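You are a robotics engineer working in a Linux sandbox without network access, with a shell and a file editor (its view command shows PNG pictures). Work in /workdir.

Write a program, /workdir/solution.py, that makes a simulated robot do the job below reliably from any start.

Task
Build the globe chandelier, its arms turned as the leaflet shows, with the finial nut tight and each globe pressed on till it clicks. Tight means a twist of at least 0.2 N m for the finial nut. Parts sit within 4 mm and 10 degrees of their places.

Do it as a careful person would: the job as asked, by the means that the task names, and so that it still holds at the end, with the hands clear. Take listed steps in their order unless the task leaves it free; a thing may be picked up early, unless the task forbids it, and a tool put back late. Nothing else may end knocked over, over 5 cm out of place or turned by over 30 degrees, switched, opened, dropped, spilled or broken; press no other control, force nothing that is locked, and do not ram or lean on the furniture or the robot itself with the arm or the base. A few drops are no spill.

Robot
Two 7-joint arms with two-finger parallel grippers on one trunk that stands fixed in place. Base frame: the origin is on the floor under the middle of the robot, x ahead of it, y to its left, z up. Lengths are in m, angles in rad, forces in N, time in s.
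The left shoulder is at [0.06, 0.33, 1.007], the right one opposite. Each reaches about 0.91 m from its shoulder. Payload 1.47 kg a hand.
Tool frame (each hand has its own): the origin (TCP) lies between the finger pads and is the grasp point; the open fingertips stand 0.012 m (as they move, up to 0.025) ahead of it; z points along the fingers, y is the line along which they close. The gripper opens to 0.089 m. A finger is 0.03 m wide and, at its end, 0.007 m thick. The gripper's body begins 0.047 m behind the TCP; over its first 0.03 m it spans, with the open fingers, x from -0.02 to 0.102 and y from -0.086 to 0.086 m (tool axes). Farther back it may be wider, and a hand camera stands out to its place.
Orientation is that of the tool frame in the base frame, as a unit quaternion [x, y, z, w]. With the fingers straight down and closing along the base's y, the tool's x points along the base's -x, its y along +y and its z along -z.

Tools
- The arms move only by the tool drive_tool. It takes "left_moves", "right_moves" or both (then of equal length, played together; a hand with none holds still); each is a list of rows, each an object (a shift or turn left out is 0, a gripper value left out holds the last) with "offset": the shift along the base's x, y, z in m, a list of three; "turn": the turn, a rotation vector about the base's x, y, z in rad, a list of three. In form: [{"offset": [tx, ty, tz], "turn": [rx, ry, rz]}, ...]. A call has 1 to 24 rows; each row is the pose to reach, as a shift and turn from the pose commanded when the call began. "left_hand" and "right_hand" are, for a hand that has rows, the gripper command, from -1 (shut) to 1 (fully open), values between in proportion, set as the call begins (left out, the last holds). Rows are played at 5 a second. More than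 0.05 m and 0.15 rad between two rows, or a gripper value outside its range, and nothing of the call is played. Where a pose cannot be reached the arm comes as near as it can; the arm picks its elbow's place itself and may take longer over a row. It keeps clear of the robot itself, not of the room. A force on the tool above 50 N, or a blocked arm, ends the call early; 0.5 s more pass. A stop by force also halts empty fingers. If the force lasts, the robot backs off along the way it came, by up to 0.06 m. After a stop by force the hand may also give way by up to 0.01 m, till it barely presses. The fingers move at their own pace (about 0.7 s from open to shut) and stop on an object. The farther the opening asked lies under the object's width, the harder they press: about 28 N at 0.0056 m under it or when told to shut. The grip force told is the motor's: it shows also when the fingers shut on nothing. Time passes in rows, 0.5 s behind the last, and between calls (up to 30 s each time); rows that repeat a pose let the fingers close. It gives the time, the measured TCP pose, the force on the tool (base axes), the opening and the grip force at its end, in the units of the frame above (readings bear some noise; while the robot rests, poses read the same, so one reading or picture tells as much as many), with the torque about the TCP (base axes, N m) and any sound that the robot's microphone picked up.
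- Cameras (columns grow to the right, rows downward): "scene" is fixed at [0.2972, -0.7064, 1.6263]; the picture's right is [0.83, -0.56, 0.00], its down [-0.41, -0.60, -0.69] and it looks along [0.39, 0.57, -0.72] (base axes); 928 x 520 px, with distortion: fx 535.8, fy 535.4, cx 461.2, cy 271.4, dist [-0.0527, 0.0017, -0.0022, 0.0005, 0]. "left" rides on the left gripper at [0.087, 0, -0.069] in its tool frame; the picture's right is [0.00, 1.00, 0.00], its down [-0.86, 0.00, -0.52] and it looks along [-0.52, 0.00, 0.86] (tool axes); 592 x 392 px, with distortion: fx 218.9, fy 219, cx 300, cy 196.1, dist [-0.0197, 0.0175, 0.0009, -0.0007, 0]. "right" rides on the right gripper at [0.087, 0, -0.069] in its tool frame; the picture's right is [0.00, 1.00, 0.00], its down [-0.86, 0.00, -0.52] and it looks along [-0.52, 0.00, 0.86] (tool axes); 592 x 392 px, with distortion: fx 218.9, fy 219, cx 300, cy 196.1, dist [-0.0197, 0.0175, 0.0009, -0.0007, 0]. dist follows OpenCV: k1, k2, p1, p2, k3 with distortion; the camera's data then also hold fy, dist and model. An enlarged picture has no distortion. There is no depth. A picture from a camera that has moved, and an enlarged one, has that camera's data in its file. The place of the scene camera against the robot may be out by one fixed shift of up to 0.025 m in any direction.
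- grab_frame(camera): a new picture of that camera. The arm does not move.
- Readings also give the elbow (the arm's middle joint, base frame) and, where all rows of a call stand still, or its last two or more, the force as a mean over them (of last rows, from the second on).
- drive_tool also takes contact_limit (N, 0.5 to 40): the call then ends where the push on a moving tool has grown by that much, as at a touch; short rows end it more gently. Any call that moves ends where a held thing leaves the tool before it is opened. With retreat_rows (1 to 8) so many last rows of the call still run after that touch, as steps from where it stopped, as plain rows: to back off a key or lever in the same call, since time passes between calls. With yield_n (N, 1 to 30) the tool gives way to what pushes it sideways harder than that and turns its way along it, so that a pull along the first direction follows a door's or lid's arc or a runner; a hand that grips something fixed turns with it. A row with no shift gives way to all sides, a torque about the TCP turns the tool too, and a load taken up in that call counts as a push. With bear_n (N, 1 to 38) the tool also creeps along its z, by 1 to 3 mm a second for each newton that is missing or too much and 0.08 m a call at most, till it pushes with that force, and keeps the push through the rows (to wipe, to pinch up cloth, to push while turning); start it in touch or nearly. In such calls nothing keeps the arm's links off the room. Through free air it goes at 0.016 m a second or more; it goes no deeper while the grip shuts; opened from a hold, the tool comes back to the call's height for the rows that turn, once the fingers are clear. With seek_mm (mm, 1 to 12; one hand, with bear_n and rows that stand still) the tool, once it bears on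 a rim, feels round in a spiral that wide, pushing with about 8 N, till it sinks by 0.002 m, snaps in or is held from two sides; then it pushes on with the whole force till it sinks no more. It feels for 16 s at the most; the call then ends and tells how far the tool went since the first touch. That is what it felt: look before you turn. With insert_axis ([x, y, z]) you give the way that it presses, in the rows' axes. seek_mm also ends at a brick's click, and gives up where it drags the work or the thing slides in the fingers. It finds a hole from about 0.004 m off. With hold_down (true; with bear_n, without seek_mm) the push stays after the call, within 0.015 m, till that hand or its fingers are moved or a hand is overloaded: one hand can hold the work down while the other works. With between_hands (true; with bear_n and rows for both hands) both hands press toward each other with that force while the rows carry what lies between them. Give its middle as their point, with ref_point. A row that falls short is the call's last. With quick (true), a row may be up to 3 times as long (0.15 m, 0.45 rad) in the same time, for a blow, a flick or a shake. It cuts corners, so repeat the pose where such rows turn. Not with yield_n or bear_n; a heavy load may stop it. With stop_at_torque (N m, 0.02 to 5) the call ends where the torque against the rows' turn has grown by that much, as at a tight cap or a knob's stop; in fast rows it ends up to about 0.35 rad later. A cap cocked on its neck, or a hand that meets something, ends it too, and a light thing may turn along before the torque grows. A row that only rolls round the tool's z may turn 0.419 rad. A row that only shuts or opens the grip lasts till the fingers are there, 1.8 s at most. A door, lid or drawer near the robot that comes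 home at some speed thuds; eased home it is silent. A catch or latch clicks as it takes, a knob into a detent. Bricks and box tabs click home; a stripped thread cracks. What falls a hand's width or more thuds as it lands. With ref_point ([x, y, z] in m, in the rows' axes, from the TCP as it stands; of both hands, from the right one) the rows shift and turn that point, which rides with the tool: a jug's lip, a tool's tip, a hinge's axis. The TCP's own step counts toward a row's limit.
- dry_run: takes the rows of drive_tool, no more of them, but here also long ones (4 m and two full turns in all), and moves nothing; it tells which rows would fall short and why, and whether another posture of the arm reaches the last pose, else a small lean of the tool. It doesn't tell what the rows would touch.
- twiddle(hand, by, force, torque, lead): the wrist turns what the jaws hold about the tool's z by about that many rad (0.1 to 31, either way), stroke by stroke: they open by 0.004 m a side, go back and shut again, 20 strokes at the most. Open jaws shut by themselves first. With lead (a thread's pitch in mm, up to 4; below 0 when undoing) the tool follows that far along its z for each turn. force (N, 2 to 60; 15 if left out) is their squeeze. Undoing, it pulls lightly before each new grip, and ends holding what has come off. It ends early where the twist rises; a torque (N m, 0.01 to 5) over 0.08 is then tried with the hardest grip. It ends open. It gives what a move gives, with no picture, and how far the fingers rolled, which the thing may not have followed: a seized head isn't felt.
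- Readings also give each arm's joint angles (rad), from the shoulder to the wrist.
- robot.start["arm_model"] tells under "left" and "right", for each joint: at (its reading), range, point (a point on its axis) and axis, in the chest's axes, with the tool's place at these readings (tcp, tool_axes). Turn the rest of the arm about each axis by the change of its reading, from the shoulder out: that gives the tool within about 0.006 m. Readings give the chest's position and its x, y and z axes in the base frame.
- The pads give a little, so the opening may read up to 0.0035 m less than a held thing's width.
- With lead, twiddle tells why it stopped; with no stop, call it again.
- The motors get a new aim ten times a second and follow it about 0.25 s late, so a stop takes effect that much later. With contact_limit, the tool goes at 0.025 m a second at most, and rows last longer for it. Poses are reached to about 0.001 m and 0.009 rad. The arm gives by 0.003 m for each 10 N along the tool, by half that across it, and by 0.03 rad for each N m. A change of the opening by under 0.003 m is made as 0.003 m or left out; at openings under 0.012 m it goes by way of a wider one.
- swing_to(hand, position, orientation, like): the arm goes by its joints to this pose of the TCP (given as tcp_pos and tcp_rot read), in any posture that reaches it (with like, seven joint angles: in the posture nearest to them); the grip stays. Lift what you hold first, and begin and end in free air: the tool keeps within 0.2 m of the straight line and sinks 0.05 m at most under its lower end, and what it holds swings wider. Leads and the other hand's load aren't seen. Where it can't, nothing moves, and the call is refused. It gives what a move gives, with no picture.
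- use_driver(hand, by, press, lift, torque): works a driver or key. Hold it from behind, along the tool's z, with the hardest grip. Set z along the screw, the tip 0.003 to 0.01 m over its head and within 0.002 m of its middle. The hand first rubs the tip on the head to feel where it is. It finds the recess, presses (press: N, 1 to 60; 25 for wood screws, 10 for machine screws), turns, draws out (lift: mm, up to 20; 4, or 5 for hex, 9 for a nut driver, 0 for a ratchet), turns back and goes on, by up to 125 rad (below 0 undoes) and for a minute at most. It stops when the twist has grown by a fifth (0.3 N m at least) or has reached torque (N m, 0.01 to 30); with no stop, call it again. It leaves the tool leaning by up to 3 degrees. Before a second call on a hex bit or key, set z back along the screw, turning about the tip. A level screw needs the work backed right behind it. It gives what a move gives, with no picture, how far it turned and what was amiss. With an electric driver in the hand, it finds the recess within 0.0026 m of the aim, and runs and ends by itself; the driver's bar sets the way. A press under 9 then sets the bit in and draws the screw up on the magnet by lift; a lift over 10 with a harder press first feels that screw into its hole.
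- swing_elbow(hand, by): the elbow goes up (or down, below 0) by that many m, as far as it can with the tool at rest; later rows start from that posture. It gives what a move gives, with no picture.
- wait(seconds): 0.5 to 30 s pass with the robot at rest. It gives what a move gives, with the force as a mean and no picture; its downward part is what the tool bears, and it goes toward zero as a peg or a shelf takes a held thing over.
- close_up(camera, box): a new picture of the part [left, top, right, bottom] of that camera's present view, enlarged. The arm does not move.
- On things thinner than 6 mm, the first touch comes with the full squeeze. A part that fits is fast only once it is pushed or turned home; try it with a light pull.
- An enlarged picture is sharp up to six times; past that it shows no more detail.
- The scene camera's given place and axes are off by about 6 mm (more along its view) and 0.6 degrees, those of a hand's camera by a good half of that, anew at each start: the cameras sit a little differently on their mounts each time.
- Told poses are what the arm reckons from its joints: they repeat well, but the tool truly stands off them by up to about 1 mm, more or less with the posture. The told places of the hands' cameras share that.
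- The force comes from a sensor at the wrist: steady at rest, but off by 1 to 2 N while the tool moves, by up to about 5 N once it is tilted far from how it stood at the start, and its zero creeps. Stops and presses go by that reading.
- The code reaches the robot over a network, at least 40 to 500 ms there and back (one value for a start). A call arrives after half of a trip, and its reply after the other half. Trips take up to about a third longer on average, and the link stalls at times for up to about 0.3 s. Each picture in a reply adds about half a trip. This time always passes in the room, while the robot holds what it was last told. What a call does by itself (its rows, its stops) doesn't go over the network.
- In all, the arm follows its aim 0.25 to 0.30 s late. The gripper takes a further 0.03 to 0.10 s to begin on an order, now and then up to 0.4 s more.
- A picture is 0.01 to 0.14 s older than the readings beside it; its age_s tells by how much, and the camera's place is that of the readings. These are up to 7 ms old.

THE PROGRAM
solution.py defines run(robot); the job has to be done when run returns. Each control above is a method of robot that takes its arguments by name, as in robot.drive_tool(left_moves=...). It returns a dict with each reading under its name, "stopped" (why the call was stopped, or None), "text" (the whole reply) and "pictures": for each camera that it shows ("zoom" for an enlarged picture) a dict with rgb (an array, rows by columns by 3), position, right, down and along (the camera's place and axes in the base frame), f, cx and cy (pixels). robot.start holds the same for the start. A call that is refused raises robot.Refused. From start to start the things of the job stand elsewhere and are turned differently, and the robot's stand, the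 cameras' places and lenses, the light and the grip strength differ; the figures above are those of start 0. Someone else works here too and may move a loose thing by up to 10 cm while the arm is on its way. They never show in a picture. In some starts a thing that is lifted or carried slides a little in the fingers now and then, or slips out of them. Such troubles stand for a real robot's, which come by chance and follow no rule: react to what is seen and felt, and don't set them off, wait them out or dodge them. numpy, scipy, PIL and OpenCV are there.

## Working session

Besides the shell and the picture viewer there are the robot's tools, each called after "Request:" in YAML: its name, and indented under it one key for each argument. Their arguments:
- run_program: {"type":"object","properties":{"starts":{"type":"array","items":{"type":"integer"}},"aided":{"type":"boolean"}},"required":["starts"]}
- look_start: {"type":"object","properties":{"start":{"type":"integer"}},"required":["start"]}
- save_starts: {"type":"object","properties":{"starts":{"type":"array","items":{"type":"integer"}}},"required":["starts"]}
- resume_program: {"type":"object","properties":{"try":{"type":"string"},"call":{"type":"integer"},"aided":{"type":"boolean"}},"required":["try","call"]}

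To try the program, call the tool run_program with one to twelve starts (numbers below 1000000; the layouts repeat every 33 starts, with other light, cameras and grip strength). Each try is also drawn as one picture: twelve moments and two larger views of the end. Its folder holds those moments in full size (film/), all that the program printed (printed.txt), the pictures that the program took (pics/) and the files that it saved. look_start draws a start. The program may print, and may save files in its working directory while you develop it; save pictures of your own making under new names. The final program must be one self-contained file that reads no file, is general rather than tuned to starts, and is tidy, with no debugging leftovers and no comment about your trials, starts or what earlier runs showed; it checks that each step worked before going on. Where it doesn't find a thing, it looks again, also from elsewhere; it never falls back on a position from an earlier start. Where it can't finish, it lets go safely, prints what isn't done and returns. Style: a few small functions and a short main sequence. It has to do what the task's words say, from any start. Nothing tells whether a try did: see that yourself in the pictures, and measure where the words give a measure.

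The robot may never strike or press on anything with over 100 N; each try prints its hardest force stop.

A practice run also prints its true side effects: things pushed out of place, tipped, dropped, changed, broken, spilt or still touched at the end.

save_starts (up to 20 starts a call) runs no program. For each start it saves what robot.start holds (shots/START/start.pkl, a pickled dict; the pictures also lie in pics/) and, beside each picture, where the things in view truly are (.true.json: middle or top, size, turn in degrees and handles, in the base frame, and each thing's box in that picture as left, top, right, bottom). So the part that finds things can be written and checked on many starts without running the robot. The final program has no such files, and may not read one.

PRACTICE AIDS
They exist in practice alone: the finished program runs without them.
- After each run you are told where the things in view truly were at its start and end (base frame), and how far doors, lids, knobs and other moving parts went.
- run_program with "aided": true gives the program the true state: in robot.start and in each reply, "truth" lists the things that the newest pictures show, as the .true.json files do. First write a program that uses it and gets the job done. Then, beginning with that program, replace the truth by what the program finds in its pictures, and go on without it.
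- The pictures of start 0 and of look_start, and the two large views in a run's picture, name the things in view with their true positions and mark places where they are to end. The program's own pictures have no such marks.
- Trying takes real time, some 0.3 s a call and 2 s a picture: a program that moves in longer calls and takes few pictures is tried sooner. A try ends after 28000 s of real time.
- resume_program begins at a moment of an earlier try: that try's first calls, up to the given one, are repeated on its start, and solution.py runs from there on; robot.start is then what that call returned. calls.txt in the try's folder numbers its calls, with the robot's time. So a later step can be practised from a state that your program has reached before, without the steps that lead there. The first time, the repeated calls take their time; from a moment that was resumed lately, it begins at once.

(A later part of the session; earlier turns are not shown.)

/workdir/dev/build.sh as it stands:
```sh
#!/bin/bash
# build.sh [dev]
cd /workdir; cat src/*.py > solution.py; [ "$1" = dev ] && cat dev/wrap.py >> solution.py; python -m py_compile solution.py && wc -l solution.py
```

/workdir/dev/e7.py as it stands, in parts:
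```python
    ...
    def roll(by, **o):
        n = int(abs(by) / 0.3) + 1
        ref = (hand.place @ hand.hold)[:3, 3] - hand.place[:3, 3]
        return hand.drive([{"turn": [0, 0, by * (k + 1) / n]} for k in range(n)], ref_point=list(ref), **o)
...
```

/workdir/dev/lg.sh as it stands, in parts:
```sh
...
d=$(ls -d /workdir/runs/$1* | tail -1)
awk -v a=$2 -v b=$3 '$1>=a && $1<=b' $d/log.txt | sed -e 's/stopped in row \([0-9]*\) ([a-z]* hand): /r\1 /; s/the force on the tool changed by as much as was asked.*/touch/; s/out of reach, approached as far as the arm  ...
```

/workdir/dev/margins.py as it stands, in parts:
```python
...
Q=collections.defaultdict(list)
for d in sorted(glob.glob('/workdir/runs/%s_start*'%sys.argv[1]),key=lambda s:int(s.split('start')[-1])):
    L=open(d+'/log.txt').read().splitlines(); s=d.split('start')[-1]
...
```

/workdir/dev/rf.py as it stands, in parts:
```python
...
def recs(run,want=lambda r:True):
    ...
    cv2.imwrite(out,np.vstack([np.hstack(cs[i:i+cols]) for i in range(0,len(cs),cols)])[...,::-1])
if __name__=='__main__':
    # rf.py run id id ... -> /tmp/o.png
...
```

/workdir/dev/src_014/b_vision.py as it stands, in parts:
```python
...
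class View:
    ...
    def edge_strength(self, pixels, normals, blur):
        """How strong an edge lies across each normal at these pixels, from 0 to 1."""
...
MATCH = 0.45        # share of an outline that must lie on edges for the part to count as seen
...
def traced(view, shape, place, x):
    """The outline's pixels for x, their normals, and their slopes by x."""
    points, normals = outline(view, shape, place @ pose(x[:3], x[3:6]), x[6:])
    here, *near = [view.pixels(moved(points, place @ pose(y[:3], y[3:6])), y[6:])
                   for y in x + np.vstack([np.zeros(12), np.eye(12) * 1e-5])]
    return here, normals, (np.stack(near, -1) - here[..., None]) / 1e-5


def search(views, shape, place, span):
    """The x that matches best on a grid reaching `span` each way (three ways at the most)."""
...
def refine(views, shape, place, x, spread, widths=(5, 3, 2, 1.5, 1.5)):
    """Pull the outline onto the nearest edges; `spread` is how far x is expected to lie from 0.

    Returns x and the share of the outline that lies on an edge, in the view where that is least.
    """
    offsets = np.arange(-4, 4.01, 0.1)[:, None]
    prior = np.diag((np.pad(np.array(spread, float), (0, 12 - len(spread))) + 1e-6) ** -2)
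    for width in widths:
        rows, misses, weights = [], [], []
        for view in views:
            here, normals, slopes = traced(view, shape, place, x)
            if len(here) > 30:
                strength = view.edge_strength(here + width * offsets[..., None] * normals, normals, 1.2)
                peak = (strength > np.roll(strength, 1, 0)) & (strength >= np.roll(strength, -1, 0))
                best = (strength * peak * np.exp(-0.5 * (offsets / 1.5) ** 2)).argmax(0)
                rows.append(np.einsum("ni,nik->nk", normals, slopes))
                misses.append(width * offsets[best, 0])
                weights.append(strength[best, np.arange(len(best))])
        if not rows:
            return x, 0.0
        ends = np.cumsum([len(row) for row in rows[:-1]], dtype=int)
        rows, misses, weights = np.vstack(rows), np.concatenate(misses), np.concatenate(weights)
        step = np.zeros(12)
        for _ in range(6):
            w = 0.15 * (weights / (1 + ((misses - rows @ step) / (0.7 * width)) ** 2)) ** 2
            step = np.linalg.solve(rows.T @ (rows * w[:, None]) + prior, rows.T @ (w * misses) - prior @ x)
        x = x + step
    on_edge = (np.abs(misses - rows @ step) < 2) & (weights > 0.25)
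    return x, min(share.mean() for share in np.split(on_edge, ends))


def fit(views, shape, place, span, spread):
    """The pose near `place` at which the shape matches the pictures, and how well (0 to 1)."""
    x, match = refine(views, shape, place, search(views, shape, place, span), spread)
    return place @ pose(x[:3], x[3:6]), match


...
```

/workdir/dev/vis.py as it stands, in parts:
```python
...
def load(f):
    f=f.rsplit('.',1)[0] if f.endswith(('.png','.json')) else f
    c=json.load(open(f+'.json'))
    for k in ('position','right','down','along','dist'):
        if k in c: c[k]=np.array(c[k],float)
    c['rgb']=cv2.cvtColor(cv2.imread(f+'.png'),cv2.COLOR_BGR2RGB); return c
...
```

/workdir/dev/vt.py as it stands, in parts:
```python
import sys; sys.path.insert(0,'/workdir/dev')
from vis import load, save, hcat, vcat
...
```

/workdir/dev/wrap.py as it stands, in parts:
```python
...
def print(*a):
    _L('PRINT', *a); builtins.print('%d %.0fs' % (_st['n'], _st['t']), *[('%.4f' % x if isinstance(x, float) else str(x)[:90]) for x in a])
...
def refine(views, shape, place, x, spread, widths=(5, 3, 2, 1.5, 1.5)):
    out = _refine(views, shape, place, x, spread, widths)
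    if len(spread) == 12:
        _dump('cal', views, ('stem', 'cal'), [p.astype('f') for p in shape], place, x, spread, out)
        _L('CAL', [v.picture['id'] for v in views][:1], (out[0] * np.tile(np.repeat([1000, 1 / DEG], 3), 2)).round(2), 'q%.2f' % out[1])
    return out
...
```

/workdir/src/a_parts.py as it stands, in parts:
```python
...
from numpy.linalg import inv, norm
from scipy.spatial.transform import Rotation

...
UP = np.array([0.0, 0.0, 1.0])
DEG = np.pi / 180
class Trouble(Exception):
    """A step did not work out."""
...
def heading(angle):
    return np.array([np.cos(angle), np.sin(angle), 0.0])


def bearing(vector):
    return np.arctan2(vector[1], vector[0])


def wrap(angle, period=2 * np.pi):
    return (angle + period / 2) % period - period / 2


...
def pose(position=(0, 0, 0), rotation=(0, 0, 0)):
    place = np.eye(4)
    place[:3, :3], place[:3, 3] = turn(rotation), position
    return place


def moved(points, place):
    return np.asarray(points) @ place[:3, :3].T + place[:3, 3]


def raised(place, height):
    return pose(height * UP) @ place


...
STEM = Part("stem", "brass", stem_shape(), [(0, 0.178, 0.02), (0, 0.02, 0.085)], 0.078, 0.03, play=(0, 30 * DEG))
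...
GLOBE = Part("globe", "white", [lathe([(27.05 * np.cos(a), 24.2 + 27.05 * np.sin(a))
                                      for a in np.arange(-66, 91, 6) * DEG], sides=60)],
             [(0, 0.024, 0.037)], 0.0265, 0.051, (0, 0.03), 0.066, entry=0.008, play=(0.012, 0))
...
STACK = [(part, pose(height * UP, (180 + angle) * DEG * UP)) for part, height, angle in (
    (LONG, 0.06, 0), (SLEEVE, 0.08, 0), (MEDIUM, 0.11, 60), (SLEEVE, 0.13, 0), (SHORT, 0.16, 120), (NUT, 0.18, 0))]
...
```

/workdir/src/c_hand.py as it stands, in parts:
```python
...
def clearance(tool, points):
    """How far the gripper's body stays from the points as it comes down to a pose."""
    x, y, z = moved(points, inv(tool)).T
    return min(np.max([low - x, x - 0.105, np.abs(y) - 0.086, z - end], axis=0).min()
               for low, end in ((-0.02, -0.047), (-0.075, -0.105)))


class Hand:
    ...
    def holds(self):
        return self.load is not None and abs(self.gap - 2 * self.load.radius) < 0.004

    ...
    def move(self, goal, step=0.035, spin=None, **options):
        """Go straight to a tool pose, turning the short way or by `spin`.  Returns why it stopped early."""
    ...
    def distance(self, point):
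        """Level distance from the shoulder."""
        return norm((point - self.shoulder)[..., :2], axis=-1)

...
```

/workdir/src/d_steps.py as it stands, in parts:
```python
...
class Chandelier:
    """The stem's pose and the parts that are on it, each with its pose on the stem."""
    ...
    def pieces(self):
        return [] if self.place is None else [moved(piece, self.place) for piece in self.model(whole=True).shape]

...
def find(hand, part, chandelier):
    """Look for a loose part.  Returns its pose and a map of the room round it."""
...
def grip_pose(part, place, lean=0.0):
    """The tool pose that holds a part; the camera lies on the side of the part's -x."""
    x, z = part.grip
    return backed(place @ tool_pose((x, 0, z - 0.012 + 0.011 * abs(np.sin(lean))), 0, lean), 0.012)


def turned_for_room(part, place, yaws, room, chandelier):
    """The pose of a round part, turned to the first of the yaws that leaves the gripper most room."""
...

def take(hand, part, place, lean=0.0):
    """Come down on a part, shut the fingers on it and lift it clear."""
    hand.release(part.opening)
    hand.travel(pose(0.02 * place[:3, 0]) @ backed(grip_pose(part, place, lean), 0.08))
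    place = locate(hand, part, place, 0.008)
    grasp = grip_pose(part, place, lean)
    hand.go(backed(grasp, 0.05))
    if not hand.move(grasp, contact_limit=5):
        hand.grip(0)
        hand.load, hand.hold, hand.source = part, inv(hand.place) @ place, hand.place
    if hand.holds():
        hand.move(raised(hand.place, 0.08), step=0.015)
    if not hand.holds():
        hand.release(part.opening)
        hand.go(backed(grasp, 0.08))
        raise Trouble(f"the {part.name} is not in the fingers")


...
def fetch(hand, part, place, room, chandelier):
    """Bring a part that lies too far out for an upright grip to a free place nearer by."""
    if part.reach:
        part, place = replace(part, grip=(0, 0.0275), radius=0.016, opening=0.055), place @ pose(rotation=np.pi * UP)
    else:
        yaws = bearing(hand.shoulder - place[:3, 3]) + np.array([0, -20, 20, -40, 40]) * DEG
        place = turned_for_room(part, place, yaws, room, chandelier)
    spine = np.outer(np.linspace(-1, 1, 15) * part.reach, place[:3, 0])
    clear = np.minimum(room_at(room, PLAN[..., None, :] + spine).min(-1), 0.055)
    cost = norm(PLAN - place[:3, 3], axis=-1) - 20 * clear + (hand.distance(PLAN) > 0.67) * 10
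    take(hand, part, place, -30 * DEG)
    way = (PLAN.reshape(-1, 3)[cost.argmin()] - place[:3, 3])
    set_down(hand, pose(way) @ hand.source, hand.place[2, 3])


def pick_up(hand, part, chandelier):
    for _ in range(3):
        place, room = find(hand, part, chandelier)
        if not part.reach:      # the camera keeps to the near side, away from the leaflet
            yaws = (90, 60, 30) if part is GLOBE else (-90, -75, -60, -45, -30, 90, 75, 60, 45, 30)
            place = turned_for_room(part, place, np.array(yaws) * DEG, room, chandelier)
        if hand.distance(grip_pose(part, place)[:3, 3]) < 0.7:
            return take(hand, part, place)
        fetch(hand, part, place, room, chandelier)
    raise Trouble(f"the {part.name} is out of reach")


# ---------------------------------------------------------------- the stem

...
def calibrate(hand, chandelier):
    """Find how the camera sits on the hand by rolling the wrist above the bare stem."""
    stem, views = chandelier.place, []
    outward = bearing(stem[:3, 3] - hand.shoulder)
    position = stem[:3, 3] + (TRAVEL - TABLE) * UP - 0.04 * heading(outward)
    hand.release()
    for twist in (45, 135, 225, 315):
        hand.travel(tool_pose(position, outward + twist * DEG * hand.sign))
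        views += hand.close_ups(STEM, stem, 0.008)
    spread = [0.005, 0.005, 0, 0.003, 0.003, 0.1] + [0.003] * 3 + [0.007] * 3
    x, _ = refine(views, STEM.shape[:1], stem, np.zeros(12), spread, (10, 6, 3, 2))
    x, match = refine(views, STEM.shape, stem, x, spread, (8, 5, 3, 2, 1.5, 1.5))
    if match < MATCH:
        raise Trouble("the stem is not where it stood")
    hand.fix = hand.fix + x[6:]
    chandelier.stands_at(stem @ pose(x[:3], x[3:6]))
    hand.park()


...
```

View /tmp/o.png

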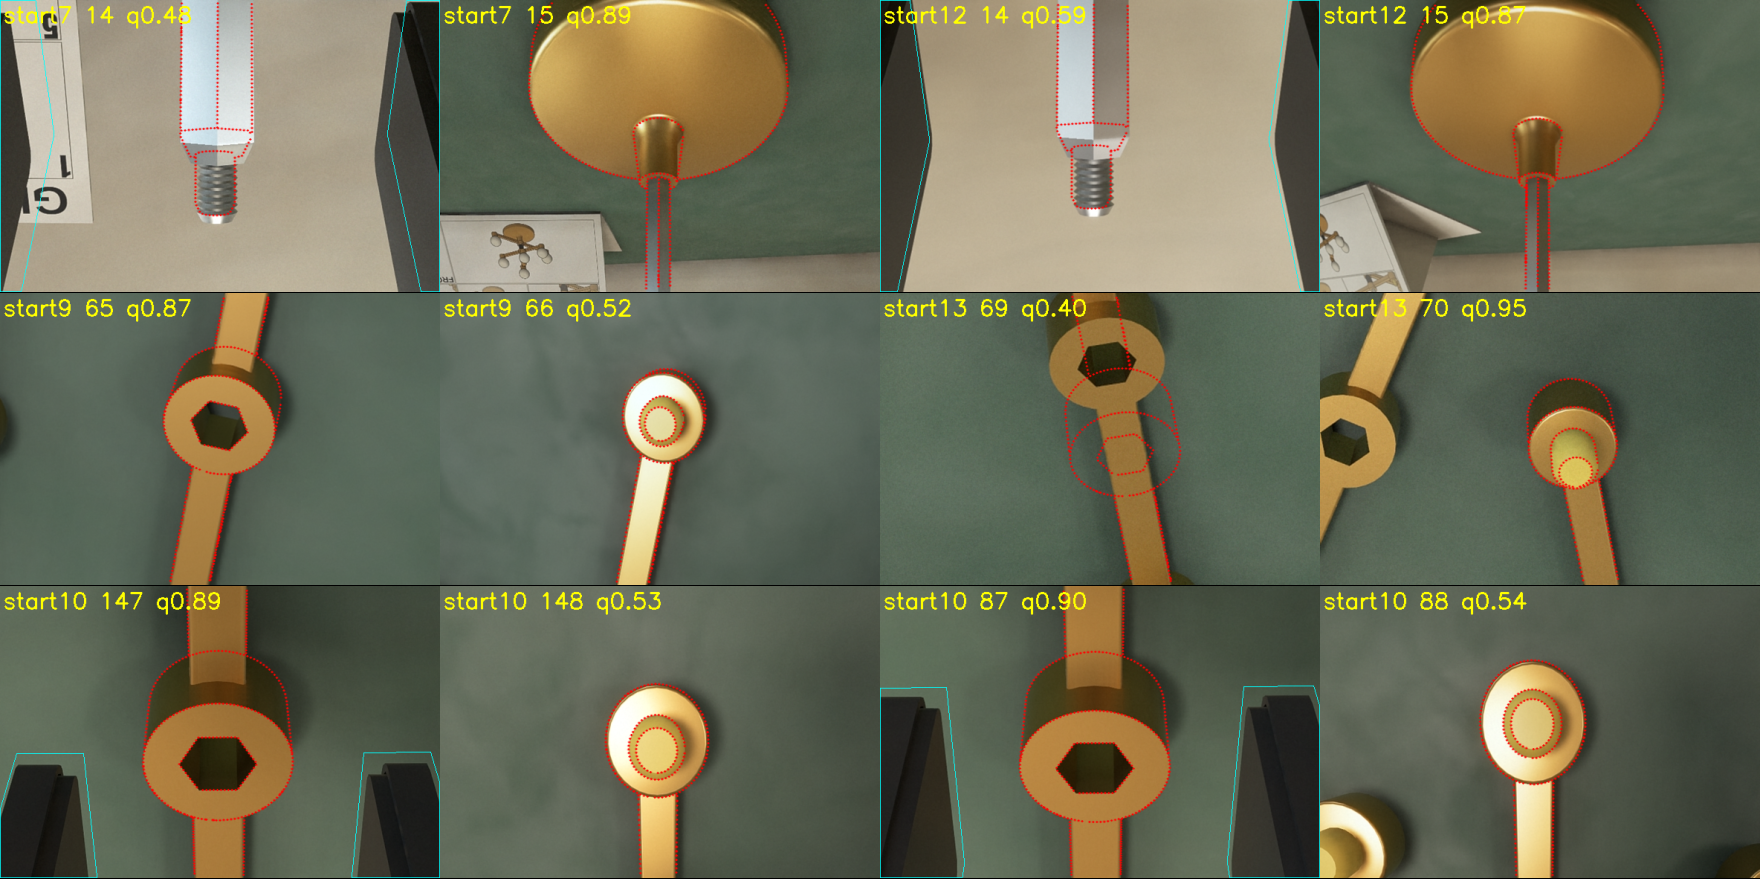

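```bash
cd /workdir && nproc && cat > dev/tol.py <<'EOF'
import sys; sys.path.insert(0,'/workdir/dev')
from rf import *
import re, multiprocessing as mp
def shares(v,shape,p):
    here,normals,_=traced(v,shape,p,np.zeros(12))
    if len(here)<=30: return None
    offsets=np.arange(-4,4.01,.1)[:,None]; width=1.5
    st=v.edge_strength(here+width*offsets[...,None]*normals,normals,1.2)
    peak=(st>np.roll(st,1,0))&(st>=np.roll(st,-1,0)); best=(st*peak*np.exp(-.5*(offsets/1.5)**2)).argmax(0)
    m=np.abs(width*offsets[best,0]); w=st[best,np.arange(len(best))]
    return [((m<t)&(w>k)).mean() for k in (.25,.4) for t in (2,3,4,5)]
def one(run):
    L={}
    for l in open('/workdir/runs/%s/log.txt'%run):
        m=re.match(r'\d+ \d+s FIT (\w+) ([a-z ]+) (\[.*?\]) \(([-\d.]+) ([-\d.]+) .*?(?:truth (\[.*?\]).*)?$',l)
        if m: L[tuple(eval(m.group(3))),m.group(4),m.group(5)]=eval(m.group(6)) if m.group(6) else None
    out=[]
    for r in recs(run,lambda r:r['kind']=='fit' and r['ids']):
        p,q=r['rest'][-1]; shape=[np.array(a,float) for a in r['rest'][0]]
        t=L.get((tuple(r['ids']),'%.4f'%p[0,3],'%.4f'%p[1,3])); s=[x for x in (shares(v,shape,p) for v in r['views']) if x]
        if s: out.append((run,r['name'],r['ids'],q,None if t is None else np.hypot(*(p[:2,3]-t)),np.min(s,0)))
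    return out
if __name__=='__main__':
    runs=[os.path.basename(d) for a in sys.argv[1:] for d in glob.glob('/workdir/runs/%s_start*'%a)]
    with mp.Pool(4) as P: R=sum(P.map(one,runs),[])
    pickle.dump(R,open('/tmp/tol.pkl','wb'))
EOF
time python dev/tol.py 014 016; python - <<'EOF'
import pickle,numpy as np
np.set_printoptions(precision=2,suppress=True,linewidth=200)
R=pickle.load(open('/tmp/tol.pkl','rb'))
R=[r for r in R if r[1][1]!='check_hold' or not r[1][0].endswith('arm')]
good=[r for r in R if (r[4] is not None and r[4]<.011) or r[1][0]=='socket']; bad=[r for r in R if r not in good] if 0 else [r for r in R if not((r[4] is not None and r[4]<.011) or r[1][0]=='socket')]
print(len(good),len(bad))
for r in sorted(good,key=lambda r:r[5][2])[:12]: print('good',r[0],r[1],r[2],'%.2f %.3f'%(r[3],r[4] or 0),r[5])
for r in sorted(bad,key=lambda r:-r[5][2])[:14]: print('bad ',r[0],r[1],r[2],'%.2f %.3f'%(r[3],r[4] or 0),r[5])
EOF
```

```text
2
836 26
good 014_start2 ('stem', 'bring_stem') [14, 15] 0.58 0.003 [0.6  0.62 0.65 0.68 0.58 0.6  0.62 0.65]
good 014_start2 ('stem', 'find') [9, 10] 0.60 0.001 [0.59 0.63 0.66 0.71 0.57 0.61 0.63 0.68]
good 016_start12 ('long arm', 'seen_on_seat') [90, 91] 0.66 0.002 [0.66 0.68 0.68 0.69 0.65 0.66 0.66 0.67]
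good 014_start6 ('long arm', 'seen_on_seat') [157, 158] 0.64 0.000 [0.63 0.64 0.7  0.72 0.63 0.64 0.64 0.66]
good 014_start0 ('long arm', 'seen_on_seat') [136, 137] 0.68 0.001 [0.68 0.69 0.7  0.71 0.67 0.68 0.68 0.69]
good 016_start12 ('stem', 'bring_stem') [14, 15] 0.53 0.004 [0.59 0.65 0.7  0.72 0.59 0.65 0.7  0.72]
good 016_start9 ('long arm', 'seen_on_seat') [90, 91] 0.67 0.001 [0.66 0.69 0.7  0.71 0.62 0.64 0.65 0.66]
good 016_start11 ('long arm', 'seen_on_seat') [99, 100] 0.65 0.001 [0.66 0.68 0.7  0.72 0.61 0.61 0.63 0.63]
good 014_start4 ('globe', 'check_hold') [305] 0.44 0.001 [0.43 0.56 0.71 0.82 0.41 0.52 0.68 0.79]
good 016_start10 ('long arm', 'seen_on_seat') [107, 108] 0.70 0.002 [0.7  0.71 0.71 0.72 0.64 0.65 0.65 0.65]
good 014_start0 ('medium arm', 'seen_on_seat') [246, 247] 0.71 0.001 [0.71 0.71 0.71 0.74 0.71 0.71 0.71 0.74]
good 014_start2 ('long arm', 'seen_on_seat') [90, 91] 0.69 0.001 [0.71 0.72 0.72 0.73 0.63 0.63 0.63 0.64]
bad  014_start6 ('long arm', 'find') [63, 64] 0.41 0.100 [0.43 0.49 0.51 0.53 0.34 0.36 0.36 0.37]
bad  016_start13 ('long arm', 'find') [69, 70] 0.38 0.179 [0.4  0.45 0.48 0.49 0.29 0.3  0.32 0.33]
bad  014_start6 ('long arm', 'find') [115, 116] 0.39 0.101 [0.4  0.43 0.47 0.48 0.33 0.35 0.36 0.37]
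bad  014_start6 ('long arm', 'find') [121, 122] 0.31 0.146 [0.31 0.39 0.44 0.47 0.24 0.27 0.3  0.32]
bad  014_start6 ('long arm', 'find') [125, 126] 0.41 0.103 [0.39 0.42 0.44 0.46 0.35 0.36 0.37 0.39]
bad  014_start6 ('long arm', 'find') [119, 120] 0.27 0.057 [0.25 0.31 0.41 0.46 0.2  0.24 0.33 0.36]
bad  014_start2 ('globe', 'find') [323] 0.30 0.214 [0.32 0.39 0.41 0.46 0.26 0.31 0.33 0.35]
bad  014_start2 ('globe', 'find') [351] 0.22 0.214 [0.22 0.31 0.39 0.43 0.19 0.26 0.33 0.36]
bad  014_start6 ('long arm', 'find') [129, 130] 0.30 0.118 [0.29 0.34 0.39 0.39 0.25 0.27 0.3  0.31]
bad  016_start11 ('globe', 'find') [421] 0.33 0.194 [0.32 0.34 0.38 0.39 0.31 0.32 0.35 0.36]
bad  014_start2 ('globe', 'find') [379] 0.29 0.214 [0.27 0.32 0.34 0.37 0.26 0.31 0.32 0.34]
bad  014_start6 ('long arm', 'find') [127, 128] 0.22 0.131 [0.22 0.26 0.33 0.35 0.15 0.17 0.22 0.23]
bad  016_start8 ('globe', 'find') [389] 0.25 0.140 [0.24 0.29 0.33 0.37 0.2  0.23 0.27 0.3 ]
bad  016_start8 ('globe', 'find') [360] 0.24 0.141 [0.23 0.28 0.32 0.33 0.21 0.24 0.28 0.29]
real	0m42.746s
user	1m12.818s
sys	0m10.043s
```

```bash
cd /workdir && for r in 013_start0 013_start1 013_start2 013_start3 014_start0 014_start1 016_start7 016_start11; do echo == $r; grep -B3 "held thing left" runs/$r/log.txt | grep -v FIT | sed -e 's/ F .* g / g /; s/, /,/g; s/  */ /g; s/stopped in//' | cut -c1-110; done; grep -h "check_hold.*arm" runs/01[46]_start*/log.txt | awk '{print $1,$5,$14,$15}' | head -0
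```

```text
== 013_start0
== 013_start1
72 102s l take<pick_up [0.6259 0.3101 0.8211] y-5 l0.2 g 0.0361 q 2.4 -0.7 -2.8 
73 105s l take<pick_up [0.6263 0.3103 0.7703] y-5 l0.1 g 0.0361 q 2.5 -0.8 -2.7 
74 106s l grip<take [0.6262 0.3101 0.7699] y-5 l0.1 g 0.0122 q 2.5 -0.8 -2.7 
75 107s l take<pick_up [0.6265 0.3105 0.8383] y-5 l0.2 g 0.0 q 2.4 -0.7 -2.8 STOP  row 6 (left hand): the held
== 013_start2
88 118s l lower<stack [0.5576 0.0298 0.8756] y-79 l3.6 g 0.012 q 0.9 0.5 2.1 
89 121s l lower<stack [0.5576 0.0297 0.831 ] y-79 l3.8 g 0.012 q 0.9 0.5 2.1 STOP  row 13 (left hand): the for
90 122s l lower<stack [0.5578 0.0297 0.8305] y-79 l3.9 g 0.012 q 0.9 0.5 2.1 STOP  row 2 (left hand): the forc
91 124s l stack [0.5589 0.0295 0.9614] y-79 l3.2 g 0.0 q 0.9 0.4 2.2 STOP  row 4 (left hand): the held thing l
91 124s PRINT trouble: the left hand was stopped:  row 4 (left hand): the held thing left the tool; the comman
--
104 144s l take<pick_up [0.6175 0.4026 0.8193] y11 l0.3 g 0.036 q -0.2 0.5 -3.0 
105 146s l take<pick_up [0.6176 0.402 0.7689] y10 l0.1 g 0.036 q -0.3 0.6 -3.0 
106 147s l grip<take [0.617 0.4025 0.7685] y10 l0.1 g 0.012 q -0.3 0.6 -3.0 
107 149s l take<pick_up [0.6163 0.4021 0.8359] y10 l0.1 g 0.0 q -0.3 0.5 -3.0 STOP  row 6 (left hand): the hel
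== 013_start3
== 014_start0
70 118s l take<pick_up [0.6091 0.3188 0.8194] y-2 l0.1 g 0.0363 q -0.3 0.5 -3.0 
71 121s l take<pick_up [0.6085 0.3186 0.7686] y-2 l0.2 g 0.0363 q -0.3 0.6 -3.0 
72 123s l grip<take [0.6087 0.3186 0.769 ] y-2 l0.1 g 0.0121 q -0.3 0.6 -3.0 
73 125s l take<pick_up [0.6088 0.3184 0.8458] y-2 l0.1 g 0.0 q -0.4 0.4 -3.0 STOP  row 6 (left hand): the held
--
90 152s l take<pick_up [0.608 0.3173 0.7691] y-2 l0.1 g 0.0355 q -0.3 0.6 -3.0 
91 154s l grip<take [0.608 0.3175 0.7694] y-2 l0.1 g 0.0121 q -0.3 0.6 -3.0 
92 156s l take<pick_up [0.6079 0.3177 0.849 ] y-2 l0.3 g 0.0121 q -0.3 0.4 -3.0 
93 158s l travel<look_past_load [0.6081 0.3175 0.9577] y-2 l0.2 g 0.0 q -0.4 0.3 -3.1 STOP  row 4 (left hand):
--
174 318s l take<pick_up [0.6666 0.4189 0.8186] y7 l0.2 g 0.0359 q -0.4 0.7 -3.0 
175 321s l take<pick_up [0.6669 0.4187 0.7682] y7 l0.3 g 0.0359 q -0.4 0.8 -3.0 
176 322s l grip<take [0.667 0.4189 0.7686] y7 l0.3 g 0.0121 q -0.4 0.8 -3.0 
177 324s l take<pick_up [0.6661 0.419 0.8214] y7 l0.3 g 0.0 q -0.4 0.7 -3.0 STOP  row 5 (left hand): the held 
== 014_start1
131 209s l take<pick_up [0.6268 0.4264 0.7699] y-11 l0.3 g 0.0357 q 0.5 0.8 2.3 
132 211s l grip<take [0.6267 0.4263 0.7699] y-11 l0.4 g 0.0122 q 0.5 0.8 2.3 
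133 213s l take<pick_up [0.6274 0.4262 0.8503] y-11 l0.3 g 0.0118 q 0.6 0.7 2.4 
134 214s l travel<look_past_load [0.6264 0.4257 0.8758] y-11 l0.3 g 0.0 q 0.6 0.7 2.4 STOP  row 1 (left hand):
== 016_start7
197 283s l take<pick_up [0.6663 0.2187 0.7692] y12 l0.3 g 0.0355 q 0.1 0.7 -2.7 
198 284s l grip<take [0.6664 0.2188 0.7693] y12 l0.3 g 0.012 q 0.1 0.7 -2.7 
199 286s l take<pick_up [0.6657 0.2189 0.8491] y12 l0.2 g 0.012 q 0.1 0.6 -2.7 
200 287s l travel<look_past_load [0.6649 0.2184 1.0072] y12 l0.2 g 0.0 q 0.1 0.5 -2.7 STOP  row 5 (left hand):
200 287s PRINT Trying again: the left hand  row 5 (left hand): the held thing left the tool; the commanded pos
== 016_start11
158 231s l take<pick_up [0.6152 0.3976 0.7685] y-3 l0.3 g 0.0361 q -0.8 0.7 -2.9 
159 232s l grip<take [0.6152 0.3979 0.7687] y-3 l0.3 g 0.012 q -0.8 0.7 -2.9 
160 235s l take<pick_up [0.6156 0.3981 0.8486] y-3 l0.3 g 0.012 q -0.9 0.6 -3.0 
161 236s l travel<look_past_load [0.6159 0.3975 0.9663] y-3 l0.2 g 0.0 q -0.9 0.5 -3.1 STOP  row 4 (left hand)
161 236s PRINT Trying again: the left hand  row 4 (left hand): the held thing left the tool; the commanded pos
```

```bash
cd /workdir && python - <<'EOF'
def sub(path, old, new):
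    s = open(path).read(); assert s.count(old) == 1, (path, old, s.count(old)); open(path, 'w').write(s.replace(old, new))
A, B, C, D = 'src/a_parts.py', 'src/b_vision.py', 'src/c_hand.py', 'src/d_steps.py'
sub(A, "from scipy.spatial.transform import Rotation", "from scipy.spatial import KDTree\nfrom scipy.spatial.transform import Rotation")
sub(B, "    Returns x and the share of the outline that lies on an edge, in the view where that is least.", "    Returns x and, for each view, the share of the outline that lies on an edge.")
sub(B, "            return x, 0.0\n", "            return x, [0.0]\n")
sub(B, '''    on_edge = (np.abs(misses - rows @ step) < 2) & (weights > 0.25)
    return x, min(share.mean() for share in np.split(on_edge, ends))
''', '''    on_edge = (np.abs(misses - rows @ step) < 4) & (weights > 0.4)
    return x, [share.mean() for share in np.split(on_edge, ends)]
''')
sub(B, '''    x, match = refine(views, shape, place, search(views, shape, place, span), spread)
    return place @ pose(x[:3], x[3:6]), match
''', '''    x, matches = refine(views, shape, place, search(views, shape, place, span), spread)
    return place @ pose(x[:3], x[3:6]), min(matches)
''')
sub(D, '''    x, match = refine(views, STEM.shape, stem, x, spread, (8, 5, 3, 2, 1.5, 1.5))
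    if match < MATCH:
''', '''    x, matches = refine(views, STEM.shape, stem, x, spread, (8, 5, 3, 2, 1.5, 1.5))
    if np.percentile(matches, 30) < MATCH:
''')
sub(C, '''    """How far the gripper's body stays from the points as it comes down to a pose."""
    x, y, z = moved(points, inv(tool)).T
    return min(np.max([low - x, x - 0.105, np.abs(y) - 0.086, z - end], axis=0).min()
               for low, end in ((-0.02, -0.047), (-0.075, -0.105)))
''', '''    """How far the gripper's body and the wrist stay from the points as they come down to a pose."""
    x, y, z = moved(points, inv(tool)).T
    return min(np.max([low - x, x - 0.105, np.abs(y) - 0.086, z - end], axis=0).min()
               for low, end in ((-0.02, -0.047), (-0.075, -0.105)))
''')
sub(D, '''def take(hand, part, place, lean=0.0):
''', '''def way_out(part, place, chandelier):
    """The level shift that takes a part out from under the chandelier."""
    above = KDTree(np.vstack(chandelier.pieces())[:, :2])
    away = heading(bearing((place - chandelier.place)[:3, 3]))
    points = moved(np.vstack(part.shape), place)
    shifts = (shift for shift in np.arange(0, 0.06, 0.005) if above.query((points + shift * away)[:, :2])[0].min() > 0.012)
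    return next(shifts, 0) * away


def take(hand, part, place, chandelier, lean=0.0):
''')
sub(D, '''        hand.load, hand.hold, hand.source = part, inv(hand.place) @ place, hand.place
    if hand.holds():
        hand.move(raised(hand.place, 0.08), step=0.015)
''', '''        hand.load, hand.hold = part, inv(hand.place) @ place
        hand.source = pose(way_out(part, place, chandelier) * bool(part.reach)) @ hand.place
    for height in (0.006, 0.08):
        if hand.holds():
            hand.move(raised(hand.source, height), step=0.015)
''')
sub(D, "    take(hand, part, place, -30 * DEG)\n", "    take(hand, part, place, chandelier, -30 * DEG)\n")
sub(D, '''            place = turned_for_room(part, place, np.array(yaws) * DEG, room, chandelier)
        if hand.distance(grip_pose(part, place)[:3, 3]) < 0.7:
            return take(hand, part, place)
''', '''            place = turned_for_room(part, place, np.array(yaws) * DEG, room, chandelier)
        elif clearance(grip_pose(part, place), np.vstack(chandelier.pieces())) < 0.008:
            place = place @ pose(rotation=np.pi * UP)
        if hand.distance(grip_pose(part, place)[:3, 3]) < 0.7:
            return take(hand, part, place, chandelier)
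''')
s=open('dev/wrap.py').read().replace("'q%.2f' % out[1])", "np.round(out[1], 2))"); open('dev/wrap.py','w').write(s)
EOF
dev/build.sh dev; python - <<'EOF'
import solution as s, numpy as np
c=s.Chandelier(); c.place=s.SPOT; c.parts=list(s.STACK[:4]); O=np.vstack(c.pieces())
for x,y,a in ((.603,.158,18),(.603,.182,-9),(.703,.136,8),(.66,.182,4),(.6,.136,25),(.65,.136,20),(.62,.14,-30),(.62,.2,30)):
    p=s.pose((x,y,.74),a*s.DEG*s.UP); f=p@s.pose(rotation=np.pi*s.UP)
    print(x,y,a,'%.3f %.3f'%(s.clearance(s.grip_pose(s.SHORT,p),O),s.clearance(s.grip_pose(s.SHORT,f),O)),s.way_out(s.SHORT,p,c))
EOF
```

```text
996 solution.py
0.603 0.158 18 -0.027 0.035 [0.0008 0.0049 0.    ]
0.603 0.182 -9 -0.007 0.031 [0. 0. 0.]
0.703 0.136 8 0.002 0.093 [0. 0. 0.]
0.66 0.182 4 -0.017 0.075 [0. 0. 0.]
0.6 0.136 25 -0.027 0.031 [0.0056 0.0346 0.    ]
0.65 0.136 20 -0.027 0.066 [0.004  0.0092 0.    ]
0.62 0.14 -30 -0.018 0.032 [0. 0. 0.]
0.62 0.2 30 -0.027 0.070 [0. 0. 0.]
```

```bash
cd /workdir && python - <<'EOF'
D='src/d_steps.py'
s=open(D).read(); i,j=s.index('def pick_up('),s.index('# ---------------------------------------------------------------- the stem')
s=s[:i]+'''def ways_to_grip(part, place, room, chandelier):
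    """Poses that the part may be taken to have for a grip, as it looks the same in each; the best first."""
    if part.reach:
        ends = (place, place @ pose(rotation=np.pi * UP))
        return [end for end in ends if clearance(grip_pose(part, end), np.vstack(chandelier.pieces())) > 0]
    yaws = (90, 60, 30) if part is GLOBE else (-90, -75, -60, -45, -30, 90, 75, 60, 45, 30)     # away from the leaflet
    return [turned_for_room(part, place, np.array(yaws) * DEG, room, chandelier)]


def pick_up(hand, part, chandelier):
    for _ in range(3):
        place, room = find(hand, part, chandelier)
        for option in ways_to_grip(part, place, room, chandelier):
            if hand.distance(grip_pose(part, option)[:3, 3]) < 0.7:
                return take(hand, part, option, chandelier)
        fetch(hand, part, place, room, chandelier)
    raise Trouble(f"the {part.name} is out of reach")


'''+s[j:]
open(D,'w').write(s)
EOF
dev/build.sh dev
```

```text
1001 solution.py
```

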